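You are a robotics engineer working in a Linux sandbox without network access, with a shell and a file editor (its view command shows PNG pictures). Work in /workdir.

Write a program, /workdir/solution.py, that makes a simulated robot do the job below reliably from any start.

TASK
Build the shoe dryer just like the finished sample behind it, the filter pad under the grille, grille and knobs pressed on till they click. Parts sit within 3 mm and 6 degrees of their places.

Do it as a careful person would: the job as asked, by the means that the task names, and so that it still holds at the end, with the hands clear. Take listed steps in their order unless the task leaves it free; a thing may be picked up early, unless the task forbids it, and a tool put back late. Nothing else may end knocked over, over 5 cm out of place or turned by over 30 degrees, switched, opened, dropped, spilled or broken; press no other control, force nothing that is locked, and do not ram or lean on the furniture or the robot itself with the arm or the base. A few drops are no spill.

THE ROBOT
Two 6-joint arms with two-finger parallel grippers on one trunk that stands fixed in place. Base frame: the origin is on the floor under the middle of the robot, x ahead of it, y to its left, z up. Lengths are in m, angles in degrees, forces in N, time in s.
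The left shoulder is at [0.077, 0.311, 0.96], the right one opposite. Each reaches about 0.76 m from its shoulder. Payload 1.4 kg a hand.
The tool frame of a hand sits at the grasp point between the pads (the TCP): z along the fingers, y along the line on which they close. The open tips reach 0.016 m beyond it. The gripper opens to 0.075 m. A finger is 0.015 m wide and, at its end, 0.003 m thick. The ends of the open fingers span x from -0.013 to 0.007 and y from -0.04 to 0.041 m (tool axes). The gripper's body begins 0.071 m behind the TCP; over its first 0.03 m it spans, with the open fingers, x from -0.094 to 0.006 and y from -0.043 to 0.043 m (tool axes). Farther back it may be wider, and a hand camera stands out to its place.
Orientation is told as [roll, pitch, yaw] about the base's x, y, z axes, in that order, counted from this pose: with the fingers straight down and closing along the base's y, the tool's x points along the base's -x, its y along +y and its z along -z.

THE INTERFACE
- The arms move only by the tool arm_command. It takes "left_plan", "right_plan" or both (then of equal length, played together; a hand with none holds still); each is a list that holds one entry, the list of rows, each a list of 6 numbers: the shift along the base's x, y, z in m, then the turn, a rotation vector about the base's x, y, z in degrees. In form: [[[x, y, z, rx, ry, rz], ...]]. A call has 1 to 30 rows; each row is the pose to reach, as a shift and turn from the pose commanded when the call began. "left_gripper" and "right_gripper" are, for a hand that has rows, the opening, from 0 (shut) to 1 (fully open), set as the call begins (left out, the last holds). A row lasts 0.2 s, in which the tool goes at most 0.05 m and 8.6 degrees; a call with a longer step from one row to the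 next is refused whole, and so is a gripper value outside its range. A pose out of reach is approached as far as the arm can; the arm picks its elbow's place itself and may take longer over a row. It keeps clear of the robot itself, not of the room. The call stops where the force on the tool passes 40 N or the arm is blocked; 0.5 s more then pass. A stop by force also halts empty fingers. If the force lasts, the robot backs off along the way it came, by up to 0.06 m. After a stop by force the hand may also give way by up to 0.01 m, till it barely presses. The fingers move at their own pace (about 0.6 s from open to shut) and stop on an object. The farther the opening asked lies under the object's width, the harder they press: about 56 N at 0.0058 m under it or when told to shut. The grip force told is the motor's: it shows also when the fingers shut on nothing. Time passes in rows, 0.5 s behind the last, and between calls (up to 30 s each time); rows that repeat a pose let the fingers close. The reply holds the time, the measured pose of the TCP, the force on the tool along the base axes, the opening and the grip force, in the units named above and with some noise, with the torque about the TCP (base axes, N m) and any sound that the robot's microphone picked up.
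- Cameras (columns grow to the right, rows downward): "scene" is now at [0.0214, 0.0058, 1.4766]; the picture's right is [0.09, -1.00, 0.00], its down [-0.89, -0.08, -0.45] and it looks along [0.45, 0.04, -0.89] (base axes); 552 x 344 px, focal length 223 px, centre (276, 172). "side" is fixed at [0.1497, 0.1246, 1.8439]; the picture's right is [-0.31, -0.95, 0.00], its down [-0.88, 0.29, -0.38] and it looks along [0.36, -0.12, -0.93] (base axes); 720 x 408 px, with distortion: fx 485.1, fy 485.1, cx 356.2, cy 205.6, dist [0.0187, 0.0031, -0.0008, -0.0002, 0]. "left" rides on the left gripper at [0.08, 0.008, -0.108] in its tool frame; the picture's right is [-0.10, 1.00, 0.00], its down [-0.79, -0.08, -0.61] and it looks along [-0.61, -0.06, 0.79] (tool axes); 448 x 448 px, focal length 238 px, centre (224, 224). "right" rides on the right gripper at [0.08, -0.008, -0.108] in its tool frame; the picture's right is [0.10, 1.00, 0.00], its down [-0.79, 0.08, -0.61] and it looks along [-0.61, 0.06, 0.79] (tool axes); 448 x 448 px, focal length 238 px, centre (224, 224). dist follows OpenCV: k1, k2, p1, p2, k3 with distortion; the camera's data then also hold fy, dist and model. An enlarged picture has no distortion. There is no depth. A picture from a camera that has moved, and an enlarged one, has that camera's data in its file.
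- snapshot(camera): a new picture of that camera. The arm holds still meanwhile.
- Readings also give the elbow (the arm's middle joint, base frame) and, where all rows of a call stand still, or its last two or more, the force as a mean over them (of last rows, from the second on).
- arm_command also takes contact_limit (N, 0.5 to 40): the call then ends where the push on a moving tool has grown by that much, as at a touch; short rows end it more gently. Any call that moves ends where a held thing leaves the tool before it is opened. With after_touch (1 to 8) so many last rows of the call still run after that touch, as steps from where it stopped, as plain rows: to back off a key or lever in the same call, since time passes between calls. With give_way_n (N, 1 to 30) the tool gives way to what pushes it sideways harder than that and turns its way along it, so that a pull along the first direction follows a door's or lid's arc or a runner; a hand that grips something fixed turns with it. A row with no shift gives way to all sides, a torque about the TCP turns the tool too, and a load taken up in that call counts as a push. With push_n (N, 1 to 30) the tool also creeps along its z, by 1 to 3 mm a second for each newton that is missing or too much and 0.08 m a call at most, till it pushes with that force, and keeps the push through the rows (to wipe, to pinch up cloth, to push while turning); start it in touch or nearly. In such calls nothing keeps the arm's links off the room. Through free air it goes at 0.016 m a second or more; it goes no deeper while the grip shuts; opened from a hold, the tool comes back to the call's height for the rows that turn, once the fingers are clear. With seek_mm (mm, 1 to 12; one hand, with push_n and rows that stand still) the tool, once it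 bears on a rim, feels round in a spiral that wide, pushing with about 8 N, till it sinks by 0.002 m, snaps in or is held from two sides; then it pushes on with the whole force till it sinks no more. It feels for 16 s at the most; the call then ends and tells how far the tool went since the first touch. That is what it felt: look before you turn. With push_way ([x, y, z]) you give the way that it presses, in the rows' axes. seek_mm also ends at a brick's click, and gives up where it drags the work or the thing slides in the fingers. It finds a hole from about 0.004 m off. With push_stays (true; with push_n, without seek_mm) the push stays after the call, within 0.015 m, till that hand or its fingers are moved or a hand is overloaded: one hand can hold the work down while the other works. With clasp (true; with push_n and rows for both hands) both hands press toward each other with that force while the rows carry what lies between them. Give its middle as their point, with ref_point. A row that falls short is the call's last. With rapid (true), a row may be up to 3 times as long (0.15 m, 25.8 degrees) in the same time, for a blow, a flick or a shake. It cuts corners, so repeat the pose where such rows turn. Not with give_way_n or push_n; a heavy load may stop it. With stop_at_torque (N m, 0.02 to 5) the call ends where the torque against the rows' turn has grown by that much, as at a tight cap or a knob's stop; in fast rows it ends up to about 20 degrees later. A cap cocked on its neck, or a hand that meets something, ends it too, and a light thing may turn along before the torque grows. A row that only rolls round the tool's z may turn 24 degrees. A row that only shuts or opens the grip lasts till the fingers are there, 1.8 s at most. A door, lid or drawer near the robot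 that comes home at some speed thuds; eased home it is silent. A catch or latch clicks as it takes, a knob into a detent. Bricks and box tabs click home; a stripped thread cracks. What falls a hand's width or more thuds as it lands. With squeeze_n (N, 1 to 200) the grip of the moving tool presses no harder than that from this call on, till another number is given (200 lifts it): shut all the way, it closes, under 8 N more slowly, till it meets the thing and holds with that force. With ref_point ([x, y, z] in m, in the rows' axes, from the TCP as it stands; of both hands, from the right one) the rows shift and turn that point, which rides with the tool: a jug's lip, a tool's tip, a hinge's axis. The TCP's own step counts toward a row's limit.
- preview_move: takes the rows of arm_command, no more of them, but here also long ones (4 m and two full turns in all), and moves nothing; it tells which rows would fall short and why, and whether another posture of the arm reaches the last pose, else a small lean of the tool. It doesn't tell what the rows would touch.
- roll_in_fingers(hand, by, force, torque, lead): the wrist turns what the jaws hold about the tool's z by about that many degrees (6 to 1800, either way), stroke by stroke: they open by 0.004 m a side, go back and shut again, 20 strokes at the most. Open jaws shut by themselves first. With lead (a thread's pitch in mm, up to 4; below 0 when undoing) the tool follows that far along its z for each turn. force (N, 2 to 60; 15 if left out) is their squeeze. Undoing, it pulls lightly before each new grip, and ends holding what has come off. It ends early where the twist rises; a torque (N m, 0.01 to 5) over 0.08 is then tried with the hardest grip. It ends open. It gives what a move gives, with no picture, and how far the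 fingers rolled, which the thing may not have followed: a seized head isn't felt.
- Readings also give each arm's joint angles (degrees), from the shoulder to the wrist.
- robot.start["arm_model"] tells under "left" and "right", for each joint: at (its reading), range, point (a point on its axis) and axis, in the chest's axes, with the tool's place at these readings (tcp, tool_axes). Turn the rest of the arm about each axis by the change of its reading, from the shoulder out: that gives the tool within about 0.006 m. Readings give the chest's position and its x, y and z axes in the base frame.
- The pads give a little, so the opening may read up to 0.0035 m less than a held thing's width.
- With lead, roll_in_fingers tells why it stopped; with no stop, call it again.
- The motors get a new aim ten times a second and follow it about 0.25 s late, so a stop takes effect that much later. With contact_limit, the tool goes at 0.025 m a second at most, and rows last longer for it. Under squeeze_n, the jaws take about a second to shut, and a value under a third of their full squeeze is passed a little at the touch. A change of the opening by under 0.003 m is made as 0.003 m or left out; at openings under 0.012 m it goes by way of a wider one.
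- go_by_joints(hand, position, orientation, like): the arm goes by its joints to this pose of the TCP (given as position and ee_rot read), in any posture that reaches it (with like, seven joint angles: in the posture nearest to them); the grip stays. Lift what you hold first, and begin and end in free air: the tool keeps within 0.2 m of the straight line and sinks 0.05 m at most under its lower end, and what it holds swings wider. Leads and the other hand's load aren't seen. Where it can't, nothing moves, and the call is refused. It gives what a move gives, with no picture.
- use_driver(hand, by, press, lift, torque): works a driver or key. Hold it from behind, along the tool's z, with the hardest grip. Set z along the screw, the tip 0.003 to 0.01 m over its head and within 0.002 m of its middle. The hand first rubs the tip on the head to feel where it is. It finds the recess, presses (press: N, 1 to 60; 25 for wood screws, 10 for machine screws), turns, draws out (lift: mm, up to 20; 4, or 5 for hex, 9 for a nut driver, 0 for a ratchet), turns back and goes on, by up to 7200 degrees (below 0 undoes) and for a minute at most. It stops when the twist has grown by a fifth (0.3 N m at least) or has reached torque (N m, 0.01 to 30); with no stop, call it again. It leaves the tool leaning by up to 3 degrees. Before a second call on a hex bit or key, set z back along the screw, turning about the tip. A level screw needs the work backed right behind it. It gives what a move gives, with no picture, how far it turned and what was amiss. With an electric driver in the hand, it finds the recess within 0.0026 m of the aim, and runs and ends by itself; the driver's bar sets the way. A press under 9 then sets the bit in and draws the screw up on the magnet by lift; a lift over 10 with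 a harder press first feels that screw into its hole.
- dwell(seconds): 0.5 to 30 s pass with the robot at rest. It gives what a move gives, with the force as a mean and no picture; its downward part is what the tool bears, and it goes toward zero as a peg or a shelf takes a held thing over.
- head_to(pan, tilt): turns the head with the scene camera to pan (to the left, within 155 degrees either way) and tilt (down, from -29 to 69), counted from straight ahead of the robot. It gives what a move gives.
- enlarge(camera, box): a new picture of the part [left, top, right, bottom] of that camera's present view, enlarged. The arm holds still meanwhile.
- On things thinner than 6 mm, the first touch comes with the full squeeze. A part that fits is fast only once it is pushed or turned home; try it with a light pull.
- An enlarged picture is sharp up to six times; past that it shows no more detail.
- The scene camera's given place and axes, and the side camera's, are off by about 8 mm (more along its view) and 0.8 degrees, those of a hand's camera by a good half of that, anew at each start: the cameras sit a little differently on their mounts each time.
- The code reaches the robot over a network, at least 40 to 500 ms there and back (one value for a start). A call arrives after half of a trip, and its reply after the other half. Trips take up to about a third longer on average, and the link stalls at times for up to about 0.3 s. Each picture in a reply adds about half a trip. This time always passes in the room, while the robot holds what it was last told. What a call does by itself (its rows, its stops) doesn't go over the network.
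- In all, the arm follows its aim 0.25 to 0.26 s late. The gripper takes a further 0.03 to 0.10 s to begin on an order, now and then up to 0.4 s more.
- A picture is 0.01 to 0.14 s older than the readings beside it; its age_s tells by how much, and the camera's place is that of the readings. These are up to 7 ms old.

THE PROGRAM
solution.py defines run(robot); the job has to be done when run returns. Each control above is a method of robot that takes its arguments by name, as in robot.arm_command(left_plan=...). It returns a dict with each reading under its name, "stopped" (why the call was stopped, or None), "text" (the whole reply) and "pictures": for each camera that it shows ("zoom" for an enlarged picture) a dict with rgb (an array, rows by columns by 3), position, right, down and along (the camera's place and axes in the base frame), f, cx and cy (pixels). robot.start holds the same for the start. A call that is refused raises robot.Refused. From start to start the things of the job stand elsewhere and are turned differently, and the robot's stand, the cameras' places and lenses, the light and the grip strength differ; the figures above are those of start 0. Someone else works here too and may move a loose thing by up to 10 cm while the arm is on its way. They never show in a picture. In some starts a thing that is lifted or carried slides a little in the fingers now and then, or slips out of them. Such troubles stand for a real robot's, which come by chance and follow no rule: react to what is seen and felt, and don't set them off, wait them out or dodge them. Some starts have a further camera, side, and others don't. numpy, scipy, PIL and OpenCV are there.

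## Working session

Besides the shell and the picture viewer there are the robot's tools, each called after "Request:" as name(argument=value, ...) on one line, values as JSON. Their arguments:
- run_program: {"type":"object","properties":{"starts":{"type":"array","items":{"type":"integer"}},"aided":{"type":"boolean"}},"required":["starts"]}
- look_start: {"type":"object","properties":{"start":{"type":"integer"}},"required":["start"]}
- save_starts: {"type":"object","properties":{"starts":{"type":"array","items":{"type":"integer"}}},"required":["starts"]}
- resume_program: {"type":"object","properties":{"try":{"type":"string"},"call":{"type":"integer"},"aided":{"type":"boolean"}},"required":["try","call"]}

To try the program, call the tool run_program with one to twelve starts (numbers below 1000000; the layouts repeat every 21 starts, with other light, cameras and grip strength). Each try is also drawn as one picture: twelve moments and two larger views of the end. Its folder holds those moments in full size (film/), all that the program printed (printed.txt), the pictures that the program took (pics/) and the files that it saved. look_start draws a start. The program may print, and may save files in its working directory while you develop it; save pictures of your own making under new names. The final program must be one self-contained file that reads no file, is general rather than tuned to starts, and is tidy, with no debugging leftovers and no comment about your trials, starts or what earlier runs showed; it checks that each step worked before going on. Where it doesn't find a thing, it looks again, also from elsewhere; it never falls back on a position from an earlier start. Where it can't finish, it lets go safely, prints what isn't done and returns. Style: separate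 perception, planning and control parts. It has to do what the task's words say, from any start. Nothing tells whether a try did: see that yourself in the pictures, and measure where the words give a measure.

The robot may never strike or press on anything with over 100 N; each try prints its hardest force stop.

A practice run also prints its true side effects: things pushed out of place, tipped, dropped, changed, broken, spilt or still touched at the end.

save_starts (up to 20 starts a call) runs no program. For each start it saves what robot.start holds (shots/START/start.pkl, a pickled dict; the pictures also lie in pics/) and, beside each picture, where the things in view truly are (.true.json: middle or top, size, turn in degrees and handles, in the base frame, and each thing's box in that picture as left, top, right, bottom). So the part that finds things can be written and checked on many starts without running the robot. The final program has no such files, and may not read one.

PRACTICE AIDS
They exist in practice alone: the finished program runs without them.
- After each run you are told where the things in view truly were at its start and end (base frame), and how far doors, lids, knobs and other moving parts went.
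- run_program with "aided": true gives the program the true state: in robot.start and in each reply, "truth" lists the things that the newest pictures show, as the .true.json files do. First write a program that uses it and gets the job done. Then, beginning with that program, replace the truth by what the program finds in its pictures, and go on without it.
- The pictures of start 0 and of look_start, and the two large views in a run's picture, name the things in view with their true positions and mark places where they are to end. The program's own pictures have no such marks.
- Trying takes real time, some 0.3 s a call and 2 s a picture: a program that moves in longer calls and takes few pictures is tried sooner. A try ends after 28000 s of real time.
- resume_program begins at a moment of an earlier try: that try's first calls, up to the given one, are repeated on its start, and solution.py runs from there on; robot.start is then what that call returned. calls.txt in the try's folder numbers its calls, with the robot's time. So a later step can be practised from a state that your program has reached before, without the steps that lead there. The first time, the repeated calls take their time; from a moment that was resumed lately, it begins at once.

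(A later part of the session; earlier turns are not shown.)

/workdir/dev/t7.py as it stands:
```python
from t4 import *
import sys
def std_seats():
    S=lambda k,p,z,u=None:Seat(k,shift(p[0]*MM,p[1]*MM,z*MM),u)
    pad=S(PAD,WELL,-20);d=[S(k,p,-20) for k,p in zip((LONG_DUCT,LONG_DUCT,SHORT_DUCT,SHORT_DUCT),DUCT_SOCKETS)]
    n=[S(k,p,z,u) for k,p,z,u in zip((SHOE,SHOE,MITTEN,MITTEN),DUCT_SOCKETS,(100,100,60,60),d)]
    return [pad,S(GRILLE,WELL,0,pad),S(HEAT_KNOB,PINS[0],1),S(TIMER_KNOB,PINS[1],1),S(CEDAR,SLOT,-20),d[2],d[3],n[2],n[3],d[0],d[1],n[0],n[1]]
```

```bash
cd /workdir && cat src/h_control.py
```

```text
# ======================================================================================================
# Control
# ======================================================================================================


class Setback(Exception):
    """A step didn't work out. The builder looks at the table anew and goes on from there."""


class Arm:
    """Moves one arm to true poses."""

    def __init__(self, link, hand, model):
        self.link, self.hand, self.model = link, hand, model
        self.clicked = False
        self.start_over()

    def start_over(self):
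        self.command, self.q = self.link.tool(self.hand), self.link.joints(self.hand)
        self.lags = []   # by how much the joints have stayed behind their commands hereabouts

    @property
    def aim(self):
        return self.model.tool(self.q)

    @property
    def tool(self):
        return self.model.tool(self.link.joints(self.hand))

    @property
    def opening(self):
        return self.link.opening(self.hand)

    @property
    def push(self):
        return self.link.reply[self.hand + "_ft_force"][2]

    def efforts(self, qs, pace, degrees):
        """How many rows each step between joint angles takes, at a pace and a turn per row.

        A nearly stretched arm swings if its elbow moves fast, though the hand's way is short.
        """
        tools = chain(self.model.side, qs)[-1]
        turns = Rotation.from_matrix(tools[1:, :3, :3] @ tools[:-1, :3, :3].swapaxes(1, 2)).magnitude()
        bending = abs(np.diff(1 / np.maximum(qs[:, 2] - STRAIGHT, 5 * DEG)))
        ways = norm(np.diff(tools[:, :3, 3], axis=0))
        return np.max([ways / pace, turns / (degrees * DEG), bending / (0.025 * degrees)], axis=0) + 1e-9

    def send(self, qs, **options):
        self.q, lag = qs[-1], np.mean(self.lags[-4:], axis=0) if self.lags else 0
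        qs = np.vstack([solve(self.model.side, self.command), self.model.within_reach(np.add(qs, lag))])
        counts = np.ceil(self.efforts(qs, 0.042, 7.5)).astype(int)
        qs = np.vstack([np.linspace(a, b, count + 1)[1:] for a, b, count in zip(qs, qs[1:], counts)])
        for poses in np.split(chain(self.model.side, qs)[-1], range(30, len(qs), 30)):
            rows = [(difference(self.command, T) / spread(1000, 1)).tolist() for T in poses]
            try:
                reply = self.link.call("arm_command", **{self.hand + "_plan": [rows]}, **options)
            except self.link.robot.Refused as refusal:
                raise Setback(f"a move was refused ({refusal})") from refusal
            self.command = poses[-1]
            self.clicked |= bool(re.search(r"heard:.*(snap|click)", reply["text"]))
            if reply["stopped"]:
                self.start_over()
                raise Setback(f"the {self.hand} arm was stopped ({reply['stopped']})")

    def follow(self, path, pace):
        """Goes through joint angles, easing in and out, by at most `pace` a row."""
        path, rows, self.lags = np.vstack([self.q, path]), [], []
        for start, end in zip(path, path[1:]):
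            effort = np.r_[0, np.cumsum(self.efforts(np.linspace(start, end, 40), pace, 6.5))]
            steps = np.r_[0.5, np.ones(int(effort[-1])), 0.5, 0.2]
            marks = np.cumsum(steps) / steps.sum() * effort[-1]
            rows.append(start + np.interp(marks, effort, np.linspace(0, 1, 40))[:, None] * (end - start))
        self.send(np.vstack(rows + [path[-1]] * 2))

    def line(self, start, end, pace):
        step = difference(start, end)
        count = int(max(norm(step[:3]) / pace, norm(step[3:]) / (3 * DEG))) + 1
        return self.model.joints(np.array([moved(start, step * min(k / count, 1)) for k in range(1, count + 2)]))

    def glide(self, T, pace=0.008):
        """Goes to a true pose in a straight line."""
        self.send(self.line(self.aim, T, pace))

    def come_to(self, T, way, tolerance):
        """Comes to a true pose along the direction `way`, till the readings are within a tolerance in x, y and z.

        Sticking joints don't follow small corrections, so each attempt makes the same run-up, and allows for the mean
        lag of the earlier ones. The very first stops short, as the lag isn't known yet.
        """
        goal = self.model.tool(self.model.within_reach(self.model.joints(T)))
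        for count in range(6):
            aim = goal if self.lags else shift(*-0.006 * way) @ goal
            start = shift(*-0.018 * way) @ aim
            self.send(np.vstack([self.line(self.aim, start, 0.01), self.line(start, aim, 0.005)]))
            if not is_near(self.link.tool(self.hand), self.command, 0.04, 12):
                raise Setback(f"the {self.hand} arm doesn't follow its command")
            self.lags.append(solve(self.model.side, self.command) - self.link.joints(self.hand))
            if (abs(difference(self.tool, goal)[:3]) < np.multiply(tolerance, 1 + max(count - 2, 0) / 3)).all():
                return

    def press_till_click(self, sideways):
        """Presses down on what the hand bears on, harder and harder."""
        touching, per_newton = self.q, pressing(self.model.side, self.link.joints(self.hand), sideways)
        for force in range(3, 37, 3):
            if self.clicked or self.push > 33:
                break
            self.send(touching + np.minimum(force + np.arange(-2, 3), force)[:, None] * per_newton)
        self.send(np.linspace(self.q, touching, 6))

    def open(self, width):
        self.send([self.q] * 2, **{self.hand + "_gripper": float(min(width / FULL_OPENING, 1))})

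    def shut(self, squeeze):
        self.send([self.q] * 6, squeeze_n=squeeze, **{self.hand + "_gripper": 0.0})


@dataclass
class Load:
    """A part in a hand."""
    arm: Arm
    kind: Kind
    hold: np.ndarray     # its pose in the tool's frame
    width: float
    planned: np.ndarray  # the hold that it was meant to have
    origin: np.ndarray   # the pose from which it was taken

    @property
    def held(self):
        return self.arm.opening > 0.6 * self.width - 0.002

    def check(self):
        if not self.held:
            raise Setback(f"the {self.kind.name} has left the fingers")


def attempt(step, *arguments):
    """Tells whether a step went through."""
    try:
        step(*arguments)
    except Setback as setback:
        print(f"Setback: {setback}.")
        return False
    return True


class Builder:
    def __init__(self, robot):
        self.link = Link(robot)
        self.eyes = Eyes(self.link)
        self.arms = {hand: Arm(self.link, hand, model) for hand, model in self.eyes.models.items()}
        self.rests = {hand: parked(model) for hand, model in self.eyes.models.items()}
        self.working, self.load = [], None

    @property
    def scene(self):
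        return self.eyes.scene

    # ---- getting about

    def obstacles(self, arm):
        other = [thing for hand in SIDES if hand != arm.hand for thing in self.eyes.arm_things(hand)]
        return Obstacles.of(self.scene, more=other)

    def travel(self, arm, q):
        if abs(q - arm.q).max() < 1.5 * DEG:
            return
        load = self.load if self.load and self.load.arm is arm else None
        body = laden(load.kind, load.hold, arm.opening) if load else hand_spheres(arm.opening)
        path = route(arm.model, arm.q, q, body, self.obstacles(arm)) if self.scene else [arm.q, q]
        if path is None:
            raise Setback("there is no clear way for the arm")
        arm.follow(path[1:], 0.028 if load else 0.038)
        if load:
            load.check()

    def back_off(self, arm):
        if self.load and self.load.arm is arm and self.load.held:
            arm.glide(shift(z=LIFT) @ arm.aim)
        elif abs(self.rests[arm.hand] - arm.q).max() > 1.5 * DEG:
            arm.open(arm.opening + 0.008)
            arm.glide(shift(*-0.045 * approach_of(arm.aim)) @ arm.aim)

    def put_away(self):
        load = self.load
        if load and load.held:
            self.check_hold()
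            place = resting_place(self.scene, load.arm.model, load.kind, load.hold, load.width, load.arm.tool)
            self.put_down(load.origin if place is None else place)
        self.load = None
        for hand, arm in self.arms.items():
            self.travel(arm, self.rests[hand])

    def park(self, troubled=False):
        """Gets both hands empty and out of the way, from whatever state they are in."""
        for _ in range(4):
            for arm in self.arms.values() if troubled else ():
                attempt(self.back_off, arm)
            troubled = not attempt(self.put_away)
            if not troubled:
                return
        raise Setback("the arms can't get clear")

    # ---- getting to know the table

    def prepare(self):
        self.park()
        pan, tilt = self.link.reply["head pan, tilt"]
        for turn in (0, 10, -10, 35, -35, 70, -70):
            if turn:
                self.eyes.aim_head(pan + turn, tilt)
            if self.eyes.discover():
                break
        else:
            raise Setback("the base and its sample aren't in sight")
        for hand, arm in self.arms.items():
            self.rests[hand] = out_of_sight(arm.model, self.scene.work_points, self.eyes.head_pose)
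        self.park()
        self.eyes.survey()
        self.park(not attempt(self.look_past_arms))
        for arm in self.arms.values():
            self.park(not attempt(self.calibrate, arm))
            if len(arm.model.sightings) >= 3:
                self.working.append(arm)
        for arm in self.working:
            arm.model.outset = arm.model.errors[9:11] - np.mean([other.model.drift for other in self.working], axis=0)
        self.park(not attempt(self.look_by_hand))
        self.scene.spots = table_spots(self.scene)

    def calibrate(self, arm):
        views = []
        for q in viewpoints(arm.model, self.scene.base[:3, 3], self.obstacles(arm), 11):
            if len(arm.model.sightings) < 7:
                self.travel(arm, q)
                views.append(self.eyes.calibrate(arm.hand))
        if arm.model.sightings:
            self.eyes.find_fingertips(arm.hand, views)

    def look_past_arms(self):
        """Looks for missing parts where the parked arms hide the table."""
        points, eye = self.scene.work_points, self.eyes.head_pose
        for hand, arm in self.arms.items():
            behind = points[hidden_by_arm(arm.model, arm.q, points, eye)]
            if self.scene.missing() and len(behind):
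                self.travel(arm, out_of_sight(arm.model, behind, eye, swings=(95, 40, 0, -30)))
                self.eyes.survey()
                self.travel(arm, self.rests[hand])

    def look_by_hand(self):
        """Looks for missing parts with the hands' cameras."""
        for x, y in itertools.product((0, -0.2, 0.2, -0.4, 0.4), (0.12, -0.1)):
            target = apply(self.scene.base, np.array([[x, y, -0.04]]))[0]
            for arm in sorted(self.working, key=lambda arm: norm(shoulder_of(arm.model.side)[:3, 3] - target))[:1]:
                for q in viewpoints(arm.model, target, self.obstacles(arm), 2):
                    if self.scene.missing():
                        self.travel(arm, q)
                        self.eyes.search_by_hand(arm.hand)
                self.travel(arm, self.rests[arm.hand])

    def inspect(self, part):
        """Looks at a doubtful part with the head and with a hand."""
        eyes, point = self.eyes, middle_of(part.kind.shape, part.T)
        above = eyes.surroundings(eyes.head, point, part.kind)
        options = lookouts(self.scene.things([part]), [arm.model for arm in self.working], point, above.T[:3, 3],
                           [self.obstacles(arm) for arm in self.working])
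        if options:
            number, q = options[(part.unseen + len(self.scene.phantoms)) % min(len(options), 3)]
            self.travel(self.working[number], q)
            eyes.examine(self.working[number].hand, part, above)
        else:
            self.scene.dismiss(part)

    # ---- handling one part

    def confirm(self, arm, part, reach):
        """Updates a part's pose from the hand's camera. Tells whether it was seen."""
        T = self.eyes.part_on_table(arm.hand, part, reach)
        if T is not None:
            before, part.T = part.T, T
            if not is_near(T, before, 0.012, 20):
                raise Setback(f"the {part.kind.name} stands otherwise than planned")
        return T is not None

    def reach_for(self, arm, move):
        """Brings the open fingers round a part."""
        part, opening = move.part, opening_for(move.width, PICK_GAP)
        arm.open(opening)
        self.travel(arm, arm.model.joints(backed_off(part.kind, part.T, part.T @ move.grasp)))
        if not self.confirm(arm, part, 0.015):
            part.unseen, part.doubtful = part.unseen + 1, True
            if part.unseen < 3:
                raise Setback(f"the {part.kind.name} isn't where it was")

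        # With little room beside the fingers, they are lined up just over the part first.
        gap = (opening - move.width) / 2
        tight = gap < 0.005
        over, way = (shift(z=0.013), -np.array(UP)) if tight else (np.eye(4), approach_of(part.T @ move.grasp))
        for count in range(5):
            arm.come_to(over @ part.T @ move.grasp, way, [min(gap / 4, 0.0015)] * 2 + [0.0018])
            self.confirm(arm, part, 0.004)
            error = difference(arm.tool, over @ part.T @ move.grasp)
            if (abs(error[:3] @ arm.tool[:3, :3]) < np.array([0.003, gap / 2.5, 0.003]) * (1 + count / 5)).all():
                break
        else:
            raise Setback(f"the fingers don't get round the {part.kind.name}")
        if tight:
            arm.glide(inv(over) @ arm.aim, 0.004)

    def pick(self, arm, move):
        part, kind, scene = move.part, move.part.kind, self.scene
        self.reach_for(arm, move)
        hold = squared(inv(arm.tool) @ part.T, move.grasp, move.skewed)
        arm.shut(kind.squeeze)
        if not (0.4 if move.skewed else 0.7) * move.width - 0.002 < arm.opening < move.width + 0.004:
            part.doubtful = True
            arm.open(opening_for(move.width, PICK_GAP))
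            raise Setback(f"the {kind.name} isn't in the fingers as planned")
        scene.remove(part)
        self.load = Load(arm, kind, hold, arm.opening, inv(move.grasp), part.T)
        arm.glide(shift(z=LIFT + scene.sunk(part)) @ arm.aim)
        self.check_hold(range(-45, 46, 9) if move.skewed else (0,))

    def check_hold(self, turns=(0,)):
        load = self.load
        load.check()
        hold = self.eyes.hold_of(load.arm.hand, load.kind, load.hold, turns)
        if hold is not None:
            load.hold = hold

    def has_room(self, place, seating=False):
        """Tells whether the load can be brought to a place, even if it has shifted in the fingers."""
        load = self.load
        if seating and load.kind.drop:
            place = shift(z=0.002) @ place
        costs = placing_costs(self.scene, load.arm.model, load.kind, load.hold, load.width, place[None], seating)
        return is_near(inv(load.hold), inv(load.planned), 0.005, 6) or np.isfinite(costs[0])

    def need_room(self, place, seating=False):
        if not self.has_room(place, seating):
            raise Setback(f"the {self.load.kind.name} has shifted too far in the fingers")

    def put_down(self, place):
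        """Stands the load about as at `place`."""
        load, arm, kind = self.load, self.load.arm, self.load.kind
        level = kind.shape.lowest(place)
        self.travel(arm, arm.model.joints(shift(z=LIFT) @ place @ inv(load.hold)))
        self.check_hold()
        as_held = arm.tool @ load.hold
        T = levelled(kind, as_held, level)
        if not (is_near(T, as_held, np.inf, 30) and self.has_room(T)):
            T = shift(z=level - kind.shape.lowest(as_held)) @ as_held
        arm.come_to(shift(z=0.003) @ T @ inv(load.hold), -np.array(UP), [0.004, 0.004, 0.009])
        arm.glide(shift(z=T[2, 3] - (arm.tool @ load.hold)[2, 3] - 0.006) @ arm.aim, 0.004)
        part = self.release(levelled(kind, arm.tool @ load.hold, self.scene.level), PICK_GAP)
        part.doubtful = not (kind.is_upright(load.origin) and kind.is_upright(as_held))

    def release(self, T, gap):
        load, arm = self.load, self.load.arm
        part = Part(load.kind, T)
        self.scene.parts.append(part)
        self.load = None
        arm.open(opening_for(load.width + 0.001, gap))
        arm.glide(backed_off(load.kind, T, arm.aim))
        return part

    def sight(self, seat, learn=False):
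        """The load's pose and the pose that it is to have in the seat."""
        load = self.load
        load.check()
        seen = self.eyes.at_seat(load.arm.hand, seat, hold=load.hold, learn=learn)
        if seen is None:
            raise Setback(f"the {load.kind.name} can't be made out in the fingers")
        T, goal, load.hold = seen
        self.need_room(goal, seating=True)
        return T, goal

    def line_up(self, seat, offset, learn):
        """Brings the load just over its seat's rim, till the cameras find it in line. Returns its height."""
        arm, kind = self.load.arm, self.load.kind
        over = shift(*offset, kind.entry + 0.004)
        (T, goal), aims = self.sight(seat, learn), []
        for count in range(8):
            error = difference(T, over @ goal)
            error[5] *= kind.turns <= 2
            aim = moved(T, error) @ inv(T) @ arm.tool

            # The joints' play scatters where the load comes to rest, so aims that nearly agree are averaged.
            aims = [other for other in aims[-2:] if count > 1 and is_near(other, aim, 0.003, 1.5)] + [aim]
            aim = moved(aim, np.mean([difference(aim, other) for other in aims], axis=0))
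            if arm.model.slack(arm.model.joints(aim)) < -4 * DEG:
                break
            arm.come_to(aim, -np.array(UP), [0.0005, 0.0005, 0.002])
            T, goal = self.sight(seat)
            off = difference(over @ goal, T)
            in_line = norm(off[:2]) < (0.8 + 0.25 * count) * MM and abs(off[2]) < 0.003
            if in_line and is_near(T, goal, np.inf, 1.5 + 0.3 * count, kind.turns > 2):
                return T[2, 3] - goal[2, 3]
        raise Setback(f"the {kind.name} can't be lined up with its seat")

    def lower(self, height, count):
        """Lowers the load into its seat. Tells whether it went home."""
        arm, kind = self.load.arm, self.load.kind
        top, start, way = arm.aim, arm.tool[2, 3], height - kind.drop
        arm.clicked = False
        if kind.drop:
            arm.glide(shift(z=-way - 0.002) @ top, 0.004)
            return start - arm.tool[2, 3] > way - 0.004
        on_rim = max(kind.entry - (0.003 if kind.clicks else 0.007), 0.005)
        for beyond in np.arange(0.008, 0.03 if kind.clicks else 0.06, 0.012):
            stopped = not attempt(arm.glide, shift(z=-way - beyond) @ top, 0.004)
            left = way - (start - arm.tool[2, 3])
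            near = left < (on_rim if kind.clicks else 0.0015)
            if near or stopped or (left > on_rim and beyond > 0.015) or arm.push > 16:
                break
        if kind.clicks and near and not stopped:
            attempt(arm.press_till_click, 0.65 + 0.15 * count)
        arm.glide(shift(z=arm.tool[2, 3] - start - 0.005) @ top, 0.015)
        return arm.clicked if kind.clicks else left < 0.0035

    def is_in(self, seat):
        """Looks whether the whole foot of a load that is to fall the rest of its way has entered its seat."""
        load = self.load
        seen = self.eyes.at_seat(load.arm.hand, seat, hold=load.hold)
        return seen is None or np.sort(apply(seen[0], load.kind.shape.corners)[:, 2])[3] < self.scene.base[2, 3] - MM

    def insert(self, seat, place):
        load, arm, kind = self.load, self.load.arm, self.load.kind
        self.need_room(place, seating=True)
        self.travel(arm, arm.model.joints(shift(z=kind.entry + LIFT - kind.drop) @ place @ inv(load.hold)))

        # A slanting hand pushes forward as it bears on a rim, and the likeliest error is one of depth in its view.
        behind, (x, y) = -1.2 * MM * arm.aim[:2, 2], unit(arm.model.camera(arm.q)[:2, 2]) * 1.4 * MM
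        for count, offset in enumerate([(0, 0), (-x, -y), (x, y), (-x, -y), (-y, x), (y, -x)]):
            height = self.line_up(seat, behind + offset, learn=count == 0)
            hover = arm.aim
            if self.lower(height, count) and (not kind.drop or self.is_in(seat)):
                break
            arm.glide(shift(z=0.015) @ hover)
        else:
            raise Setback(f"the {kind.name} doesn't go home")
        part = self.release(self.scene.home(seat, arm.tool @ load.hold), RELEASE_GAP)
        seen = self.eyes.at_seat(arm.hand, seat, part=part)
        if seen is None and not kind.clicks:
            self.scene.remove(part)
            raise Setback(f"the {kind.name} isn't seen in its seat")
        if not (kind.clicks or is_seated(kind, *seen[:2])):
            part.T, part.doubtful = seen[0], True
            raise Setback(f"the {kind.name} doesn't sit right")
        seat.part = part

    def carry_out(self, move):
        self.pick(self.working[move.arm], move)
        if move.seat:
            self.insert(move.seat, move.place)
        else:
            place = levelled(move.part.kind, move.place @ move.grasp @ self.load.hold, self.scene.level)
            self.need_room(place)
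            self.put_down(place)

    # ---- the whole job

    def build(self):
        self.prepare()
        scene, idle = self.scene, 0
        for _ in range(MOST_MOVES):
            if not scene.open_seats or not self.working or idle == 4:
                return
            for part in [part for part in scene.loose if part.doubtful]:
                self.park(not attempt(self.inspect, part))
            move, missing = next_move(scene, [arm.model for arm in self.working]), len(scene.missing())
            idle = 0 if move else idle + 1
            if idle == 3:
                scene.phantoms.clear()
            if move and not attempt(self.carry_out, move):
                scene.failures.append((move.part.kind, move.part.T @ move.grasp, move.place @ move.grasp))
                self.park(troubled=True)
            self.park()
            self.eyes.survey()
            if len(scene.missing()) > (missing if move else 0):
                self.park(not (attempt(self.look_past_arms) and attempt(self.look_by_hand)))

    def finish(self, troubled):
        """Lets go of what is still held, takes the hands away and tells what isn't done."""
        if not attempt(self.park, troubled) and self.load:
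            attempt(self.load.arm.open, self.load.width + 2 * PICK_GAP)
        if not self.scene:
            print("Not done: nothing is assembled.")
        elif self.scene.open_seats:
            print("Not done: " + ", ".join(seat.kind.name for seat in self.scene.open_seats) + ".")
        else:
            print("The shoe dryer is built.")


def run(robot):
    builder, built = Builder(robot), False
    try:
        built = attempt(builder.build)
    except (robot.Refused, ValueError) as problem:
        print(f"Stopping: {problem}.")
    finally:
        builder.finish(troubled=not built)
```

```bash
cd /workdir && cat src/e_eyes.py && cat dev/t16.py
```

```text
# ======================================================================================================
# Perception: the cameras and what they tell about the scene
# ======================================================================================================


class Link:
    """The robot and its latest readings."""

    def __init__(self, robot):
        self.robot, self.reply = robot, robot.start

    def call(self, control, **arguments):
        self.reply = {**self.reply, **getattr(self.robot, control)(**arguments)}
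        return self.reply

    def tool(self, hand):
        turn = Rotation.from_euler("xyz", self.reply[hand + "_ee_rot"], degrees=True).as_matrix()
        return pose(turn, self.reply[hand + "_position"]) @ TOOL_DOWN

    def joints(self, hand):
        return solve(SIDES[hand], self.tool(hand))

    def opening(self, hand):
        return self.reply[hand + "_grip_width"]


class Camera:
    """Gives views that are balanced on the white base. `correct` turns a told camera pose into the believed one."""

    def __init__(self, link, name, told, correct, colours=COLOURS):
        picture = link.robot.start["pictures"][name]
        self.link, self.name, self.told, self.correct, self.colours = link, name, told, correct, colours
        self.f, self.centre = picture["f"], np.array([picture["cx"], picture["cy"]])
        self.size, self.gains = np.array(picture["rgb"].shape[1::-1]), np.ones(3, np.float32)

    def view(self, picture):
        rgb = np.clip(picture["rgb"] * self.gains, 0, 255).astype(np.uint8)
        centre = (picture["cx"] - 0.5, picture["cy"] - 0.5)
        return View(rgb, picture["f"], centre, self.correct(camera_pose(picture)), self.colours)

    def whole(self):
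        return self.view(self.link.call("snapshot", camera=self.name)["pictures"][self.name])

    def part(self, corner, span):
        corner = np.clip(corner, 0, self.size - span)
        box = [float(v) for v in np.r_[corner, np.minimum(corner + span, self.size)]]
        return self.view(self.link.call("enlarge", camera=self.name, box=box)["pictures"]["zoom"])

    def bounds(self, points):
        pixels = project(self.correct(self.told()), self.f, self.centre, points).clip(0, self.size)
        return (pixels.min(0) + pixels.max(0)) / 2, np.ptp(pixels, axis=0)

    def close(self, shape, T, margin):
        return self.around(apply(T, shape.skin), margin)

    def around(self, points, margin):
        """An enlarged view of the points and a margin round them."""
        middle, extent = self.bounds((points[:, None] + margin * np.vstack([np.eye(3), -np.eye(3)])).reshape(-1, 3))
        span = max((extent / self.size).max(), 1 / 6) * self.size
        return self.whole() if span[0] > 0.9 * self.size[0] else self.part(middle - span / 2, span)

    def mosaic(self, points, zoom=3):
        """Enlarged views that cover the points, joined into one."""
        middle, extent = self.bounds(points)
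        span = self.size / zoom
        counts = np.clip(np.ceil(extent / span - 0.05), 1, zoom).astype(int)
        first = np.round(np.clip(middle - counts * span / 2, 0, self.size - counts * span) * zoom) / zoom
        rows = [[self.part(first + span * [i, j], span) for i in range(counts[0])] for j in range(counts[1])]
        rgb = np.vstack([np.hstack([tile.rgb for tile in row]) for row in rows])
        return View(rgb, rows[0][0].f, rows[0][0].centre, rows[0][0].T)

    def balance(self, view, base, others):
        top = view.image[(level_mask(view, base, 240, 114, 0) & ~grown(silhouette(view, others), 3)) > 0]
        top = top[(top.max(1) < 247) & (top.min(1) > 110)]
        if len(top) > 500:
            white = np.median(top, axis=0) / self.gains
            self.gains = (white.mean() / white).astype(np.float32)


class Eyes:
    """Keeps the scene up to date. The head camera's first view of the base fixes the world's frame."""

    def __init__(self, link):
        self.link, self.scene, self.first_view = link, None, None
        self.head_pose, self.head_error = camera_pose(link.robot.start["pictures"]["scene"]), np.eye(4)
        self.head = Camera(link, "scene", lambda: self.head_pose, lambda told: told @ self.head_error)
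        self.models, self.cameras = {}, {}
        for hand in SIDES:
            self.add_arm(hand)

    def add_arm(self, hand):
        link = self.link
        lens = inv(link.tool(hand)) @ camera_pose(link.robot.start["pictures"][hand])
        model = self.models[hand] = ArmModel(SIDES[hand], lens, link.reply["head pan, tilt"][0] * DEG)
        self.cameras[hand] = Camera(link, hand, lambda: link.tool(hand) @ lens,
                                    lambda told: model.camera(solve(model.side, told @ inv(lens))), HAND_COLOURS)

    def arm_things(self, hand):
        model, q = self.models[hand], self.link.joints(hand)
        return model.things(q, self.link.opening(hand)) + [(CAMERA_ARM, model.tool(q))]

    def robot_things(self):
        return [(TRUNK, np.eye(4))] + [thing for hand in SIDES for thing in self.arm_things(hand)]

    def own_fingers(self, hand, view):
        return hand_things(view.T @ inv(self.models[hand].mount), self.link.opening(hand))

    def aim_head(self, pan, tilt):
        self.link.call("head_to", pan=float(pan), tilt=float(np.clip(tilt, -29, 69)))
        self.head_pose = self.head.whole().T @ inv(self.head_error)

    def discover(self):
        """Finds the base and reads the sample. Tells whether both were seen."""
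        view = self.head.whole()
        view = View(cv2.resize(view.rgb, None, fx=2, fy=2, interpolation=cv2.INTER_CUBIC), 2 * view.f, 2 * view.centre + 0.5, view.T)
        rough = find_base(view, self.robot_things())
        if rough.score < LIKELY:
            return False
        x, y, z = (rough.T @ shift(y=0.04))[:3, 3] - view.T[:3, 3]
        self.aim_head(np.arctan2(y, x) / DEG, np.arctan2(-z, np.hypot(x, y)) / DEG)
        others = self.robot_things()
        view = self.head.close(BASE, rough.T, 0.03)
        base = locate(DRYER_BASE, [rough.T], view, 0.03, spread(20, [1, 1, 3]), others)
        if base.score < LIKELY:
            return False
        self.head.balance(view, base.T, others)
        level = moved(base.T, np.r_[0, 0, 0, turn_between(base.T[:3, 2], UP)])
        self.head_error = inv(self.head_pose) @ level @ inv(base.T) @ view.T
        sample = find_sample(self.head.mosaic(apply(level, cuboid(0.5, 0.25, 0, 0.1, y=0.3))), level, others)
        if sample.score < 0.5:
            return False
        seats = read_sample(self.head.close(FINISHED, sample.T, 0.005), sample.T, others)
        things = [(PLINTH, sample.T), (BASE, sample.T)] + [(seat.kind.shape, sample.T @ seat.place) for seat in seats]
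        self.scene = Scene(level, things, seats)
        for model in self.models.values():
            model.face(np.arctan2(level[1, 1], level[0, 1]))
        return True

    def survey(self):
        """Checks the base and all known parts with the head camera, and looks for the parts that are missing."""
        scene, robot = self.scene, self.robot_things()
        view = self.head.mosaic(apply(scene.base, np.vstack([WORK_AREA, cuboid(0.8, 0.36, -0.05, 0.09)])))
        self.follow_base(view, robot)
        for part in list(scene.parts):
            others = robot + scene.things([part])
            if visible_share(part.kind.shape, part.T, view, others) < 0.4:
                continue
            if part in scene.loose:
                finding = locate(part.kind, [part.T], view, 0.005, ON_A_TOP, others, best=1)
                if finding.score < 0.45:
                    scene.remove(part)
                elif norm(difference(part.T, finding.T)[:3]) > 0.002:
                    part.T, part.doubtful = finding.T, part.doubtful or finding.score < LIKELY
            elif colour_agreement(part.kind, part.T, view, others) < 0.1:
                scene.remove(part)
        self.find_seated(view, robot)
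        changed = changes(self.first_view or view, view)
        self.search(view, robot, changed)
        self.search_changes(view, robot, changed)
        self.first_view = self.first_view or view

    def find_seated(self, view, robot):
        """Takes note of parts that turn out to be in their seats after a failed move."""
        scene = self.scene
        for seat in (seat for seat in scene.seats if scene.failed(seat.kind) and not seat.kind.clicks):
            kind, goal = seat.kind, scene.base @ seat.place
            near = [part for part in scene.loose if part.kind is kind and norm(part.T[:3, 3] - goal[:3, 3]) < 0.012]
            others = robot + scene.things(near)
            if seat.ready and (near or kind in scene.missing()) and colour_agreement(kind, goal, view, others) > 0.4:
                finding = find_standing(kind, goal, [self.head.close(kind.shape, goal, 0.02)], others)
                if finding and finding.score > 0.65 and is_seated(kind, finding.T, goal):
                    seat.part = Part(kind, goal)
                    scene.parts = [part for part in scene.parts if part not in near] + [seat.part]

    def follow_base(self, view, robot):
        scene = self.scene
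        others = robot + scene.things()[1:]
        base = locate(DRYER_BASE, [scene.base], view, 0.01, spread([5, 5, 0.1], [0.05, 0.05, 3]), others, best=1)
        if base.fit is None or base.fit.quality < 0.5:
            turned = scene.base @ rot(2, np.arange(-30, 31, 5) * DEG)
            wide = locate(DRYER_BASE, turned, view, 0.12, spread([9, 9, 0.1], [0.05, 0.05, 5]), robot)
            base = wide if wide.score > max(base.score + 0.1, LIKELY) else Finding(DRYER_BASE, scene.base)
        if norm(apply(base.T, BASE.points) - apply(scene.base, BASE.points)).max() > 0.002:
            for seat in scene.seats:
                if seat.part:
                    seat.part.T = base.T @ inv(scene.base) @ seat.part.T
            scene.base = base.T

    def unexplained(self, view, robot, changed):
        """Mask of where the view shows the work area and nothing that is known to stand there."""
        scene = self.scene
        covered = silhouette(view, robot + scene.things()[1:] + scene.phantoms)
        covered |= silhouette(view, [(BASE, scene.base)]) & ~changed
        area = level_mask(view, scene.base, *np.ptp(WORK_AREA, axis=0)[:2] / MM + [60, 100], -BASE_HEIGHT, y=45)
        return area & ~grown(covered, 2)

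    def search(self, view, robot, changed):
        scene, disturbed = self.scene, self.first_view is not None
        free = self.unexplained(view, robot, changed)
        for found in find_parts(view, scene.missing(), free, scene.base, robot + scene.things(), disturbed):
            scene.parts.append(Part(found.kind, found.T, doubtful=disturbed or found.score < 0.7))

    def search_changes(self, view, robot, changed):
        """Suspects a missing part where its colour has turned up since the first survey."""
        scene = self.scene
        for kind in scene.missing():
            pixel = largest_patch(view, kind.colour, self.unexplained(view, robot, changed) & changed)
            if pixel is not None:
                x, y, _ = view.on_level([pixel], scene.level + 0.02)[0]
                scene.parts.append(Part(kind, shift(x, y, scene.level) @ kind.rests[0], doubtful=True))

    def surroundings(self, camera, point, kind):
        """An enlarged view of all that may belong to a part near a point."""
        return camera.around(point[None], 1.5 * kind.shape.radius + 0.02)

    def examine(self, hand, part, above):
        """Settles how a doubtful part lies, from the head's view `above` and the hand's present one."""
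        scene, point = self.scene, middle_of(part.kind.shape, part.T)
        near = self.surroundings(self.cameras[hand], point, part.kind)
        goals = [scene.base @ seat.place for seat in scene.seats if seat.kind is part.kind and seat.ready]
        stuck = [T for goal in goals if is_near(goal, part.T, 0.03, np.inf) for T in stuck_poses(part.kind, goal)]
        finding = identify(part.kind, [part.T, *stuck], above, near, scene.base, scene.things([part]))
        if finding.score > 0.68:
            part.T, part.doubtful = finding.T, False
        else:
            scene.dismiss(part)

    def search_by_hand(self, hand):
        view = self.cameras[hand].whole()
        self.search(view, self.own_fingers(hand, view), np.zeros_like(view.shown))

    def calibrate(self, hand):
        """Learns about an arm's errors from one view of the base, if the base is seen well. Returns the view."""
        model, scene, camera = self.models[hand], self.scene, self.cameras[hand]
        view = camera.whole()
        others = self.own_fingers(hand, view) + scene.things()[1:]
        unsure = np.sqrt(np.diag(model.doubt(model.joints_at(view.T), scene.base)))
        guesses = scene.base @ rot(2, np.array([0, -0.7, 0.7, -1.5, 1.5, -2.5, 2.5]) * unsure[5])
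        base = locate(DRYER_BASE, guesses, view, min(3 * norm(unsure[:3]), 0.08), 2 * unsure.reshape(2, 3).max(1).repeat(3), others, level=False)
        if base.fit and base.fit.quality > 0.7 and base.fit.count > 60:
            model.learn(model.joints_at(view.T), scene.base, inv(view.T) @ base.T, base.fit.information)
            camera.balance(view, base.T, others)
        return view

    def find_fingertips(self, hand, views):
        """Learns where the fingers are from views in which they stand before different backgrounds."""
        model, tips = self.models[hand], fingertips(self.link.opening(hand))
        views = [View(view.rgb, view.f, view.centre, model.mount) for view in views]
        fit = fit_shape(tips, np.eye(4), spread(4, 0.3), views, reaches=(9, 6, 4, 3, 2, 1.5))
        if fit.quality > 0.4:
            model.learn_tcp((inv(model.mount) @ fit.T)[:3, 3])

    def part_on_table(self, hand, part, reach):
        """Where a part stands, as that arm has to take it; None if it isn't seen there."""
        kind = part.kind
        view = self.cameras[hand].close(kind.shape, part.T, reach + 0.008)
        others = self.own_fingers(hand, view) + self.scene.things([part])
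        turns = (0, -12, 12) if reach > 0.01 else (0,)
        guesses = [moved(part.T, np.r_[0, 0, 0, 0, 0, turn * DEG]) for turn in turns]
        sigma = spread([2.5, 2.5, 1.2], [0.6, 0.6, 4]) if kind.is_upright(part.T) else spread([2.5, 2.5, 1.5], [2, 2, 4])
        finding = locate(kind, guesses[:1] if kind.turns > 2 else guesses, view, reach, sigma, others, best=1)
        return finding.T if finding.score > LIKELY else None

    def hold_of(self, hand, kind, hold, turns=(0,)):
        """A held part's pose in the tool's frame, given what it's believed to be; None if it isn't seen."""
        model = self.models[hand]
        tool = model.tool(self.link.joints(hand))
        view = self.cameras[hand].close(kind.shape, tool @ hold, 0.018)
        tool = view.T @ inv(model.mount)
        finding = find_held(kind, tool, hold, [view], self.own_fingers(hand, view), turns)
        return inv(tool) @ finding.T if finding else None

    def at_seat(self, hand, seat, hold=None, part=None, learn=False):
        """Measures a part near its seat with the hand's and the head's camera.

        It is either held (`hold`) or stands free (`part`). Returns its pose, the pose that it is to have and its
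        hold, or None if it isn't seen.
        """
        model, scene, camera = self.models[hand], self.scene, self.cameras[hand]
        kind, goal, held = seat.kind, scene.base @ seat.place, part is None
        whole = camera.whole()
        q = model.joints_at(whole.T)
        T = model.tool(q) @ hold if held else part.T
        near, above = camera.close(kind.shape, T, 0.016), self.head.close(kind.shape, T, 0.04)
        things = scene.things([part])[1:]

        others = self.own_fingers(hand, whole) + things + [(kind.shape, T)]
        base = fit_shape(BASE, scene.base, 2 * model.doubt(q, scene.base), [whole, near], others, reaches=(7, 5, 4, 3, 2, 1.5))
        if base.quality > 0.5:
            if learn:
                model.learn(q, scene.base, inv(whole.T) @ base.T, base.information)
            near.T = scene.base @ inv(base.T) @ near.T
        tool = near.T @ inv(model.mount)
        T = tool @ hold if held else T
        arm = self.own_fingers(hand, near) + self.arm_things(hand)[3:-1]
        base = fit_shape(BASE, scene.base, spread(0.5, 0.05), [above], arm + things + [(kind.shape, T)], reaches=(3, 2, 1.5))
        if base.quality > 0.5:
            above.T = scene.base @ inv(base.T) @ above.T

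        views, others = [near, above], arm + things + [(BASE, scene.base)]
        if seat.under and seat.under.kind in DUCTS:
            duct = seat.under.part
            rest = [thing for thing in others if thing[1] is not duct.T] + [(kind.shape, T)]
            fit = fit_shape(duct.kind.shape, scene.base @ seat.under.place, spread([0.5, 0.5, 0.3], 0.7), views, rest,
                            duct.kind.colour, reaches=reaches_for(near, T, 0.002))
            goal = fit.T @ inv(seat.under.place) @ seat.place if fit.quality > 0.4 else goal
        finding = find_held(kind, tool, hold, views, others) if held else find_standing(kind, T, views, others)
        return (finding.T, most_like(finding.T, goal @ kind.twins), inv(tool) @ finding.T) if finding else None


from t7 import *
import os
BASES={0:(.52,.03),2:(.52,-.12),4:(.52,-.02),6:(.52,-.02),5:(.57,-.07),1:(.57,-.17),13:(.57,-.17),7:(.62,-.12),12:(.62,-.12),8:(.47,-.27),9:(.52,.08),17:(.52,.08),10:(.52,-.07),11:(.57,-.02),14:(.62,-.02),19:(.52,.03),3:(.417,.46)}
C=float(os.environ.get('C',0))
def scene_of(s):
    B=pickle.load(open('bases.pkl','rb'))[s];B=shift(*BASES.get(s,B[:2,3]),.79)@rot(2,(-45 if s==3 else -90)*DEG);seats=std_seats();S=B@shift(0,.29,.0695)
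    sc=Scene(B,[(PLINTH,S),(BASE,S)]+[(x.kind.shape,S@x.place) for x in seats],seats)
    seen=[]
    for t in truth(s):
        if t['name'] in KINDS and not any(norm(np.array(t['centre'])-c)<.01 for c in seen):
            seen.append(t['centre']);sc.parts.append(Part(KINDS[t['name']],tpose(t)))
    sc.spots=table_spots(sc)
    M=[ArmModel(k,np.eye(4),np.arctan2(B[1,1],B[0,1])) for k in SIDES.values()]
    for m in M: m.errors[9]=C*MM; m.errors[3]=C/3.9*DEG; m.outset=np.array([(C+2.5)*MM,0])
    return sc,M
def tl(T): return round(np.degrees(np.arccos(-T[2,2]))*(1 if T[2,0]<=0 else -1))
if __name__=='__main__':
  for s in map(int,sys.argv[1:]):
    sc,M=scene_of(s);t0=time.time();out=[];bad=0
    for n in range(30):
        if not sc.open_seats: break
        m=next_move(sc,M)
        if m is None: out.append('STUCK '+str([x.kind.name for x in sc.open_seats]));break
        mod=M[m.arm];k=m.part.kind
        q=[parked(mod),mod.joints(backed_off(k,m.part.T,m.part.T@m.grasp)),mod.joints(shift(z=LIFT)@m.part.T@m.grasp),mod.joints(shift(z=LIFT+k.entry*bool(m.seat))@m.place@m.grasp),mod.joints(backed_off(k,m.place,m.place@m.grasp))]
        r1=route(mod,q[0],q[1],hand_spheres(m.width+.02),Obstacles.of(sc))
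        body=np.vstack([hand_spheres(m.width),np.c_[apply(inv(m.grasp),k.shape.skin),np.zeros(len(k.shape.skin))]])
        r2=route(mod,q[2],q[3],body,Obstacles.of(sc,[m.part]))
        out.append(f"{k.name.replace('filter ','')[:3]}{'LR'[m.arm]}{'' if m.seat else '*'}{'~' if m.skewed else ''}:{m.cost:.1f}/{tl(m.part.T@m.grasp)}>{tl(m.place@m.grasp)}"+(f'[{mod.slack(mod.joints(m.part.T@m.grasp))/DEG:.0f}]' if mod.slack(mod.joints(m.part.T@m.grasp))<8*DEG else ''))
        m.part.T=m.place
        if m.seat: m.seat.part=m.part
        r3=route(mod,q[4],q[0],hand_spheres(m.width+.008),Obstacles.of(sc))
        if any(r is None for r in(r1,r2,r3)): out[-1]+=' NOROUTE'+str([r is None for r in(r1,r2,r3)])
    print(s,len(sc.parts),f'{time.time()-t0:.0f}s',len(out),' '.join(out),flush=True)
```

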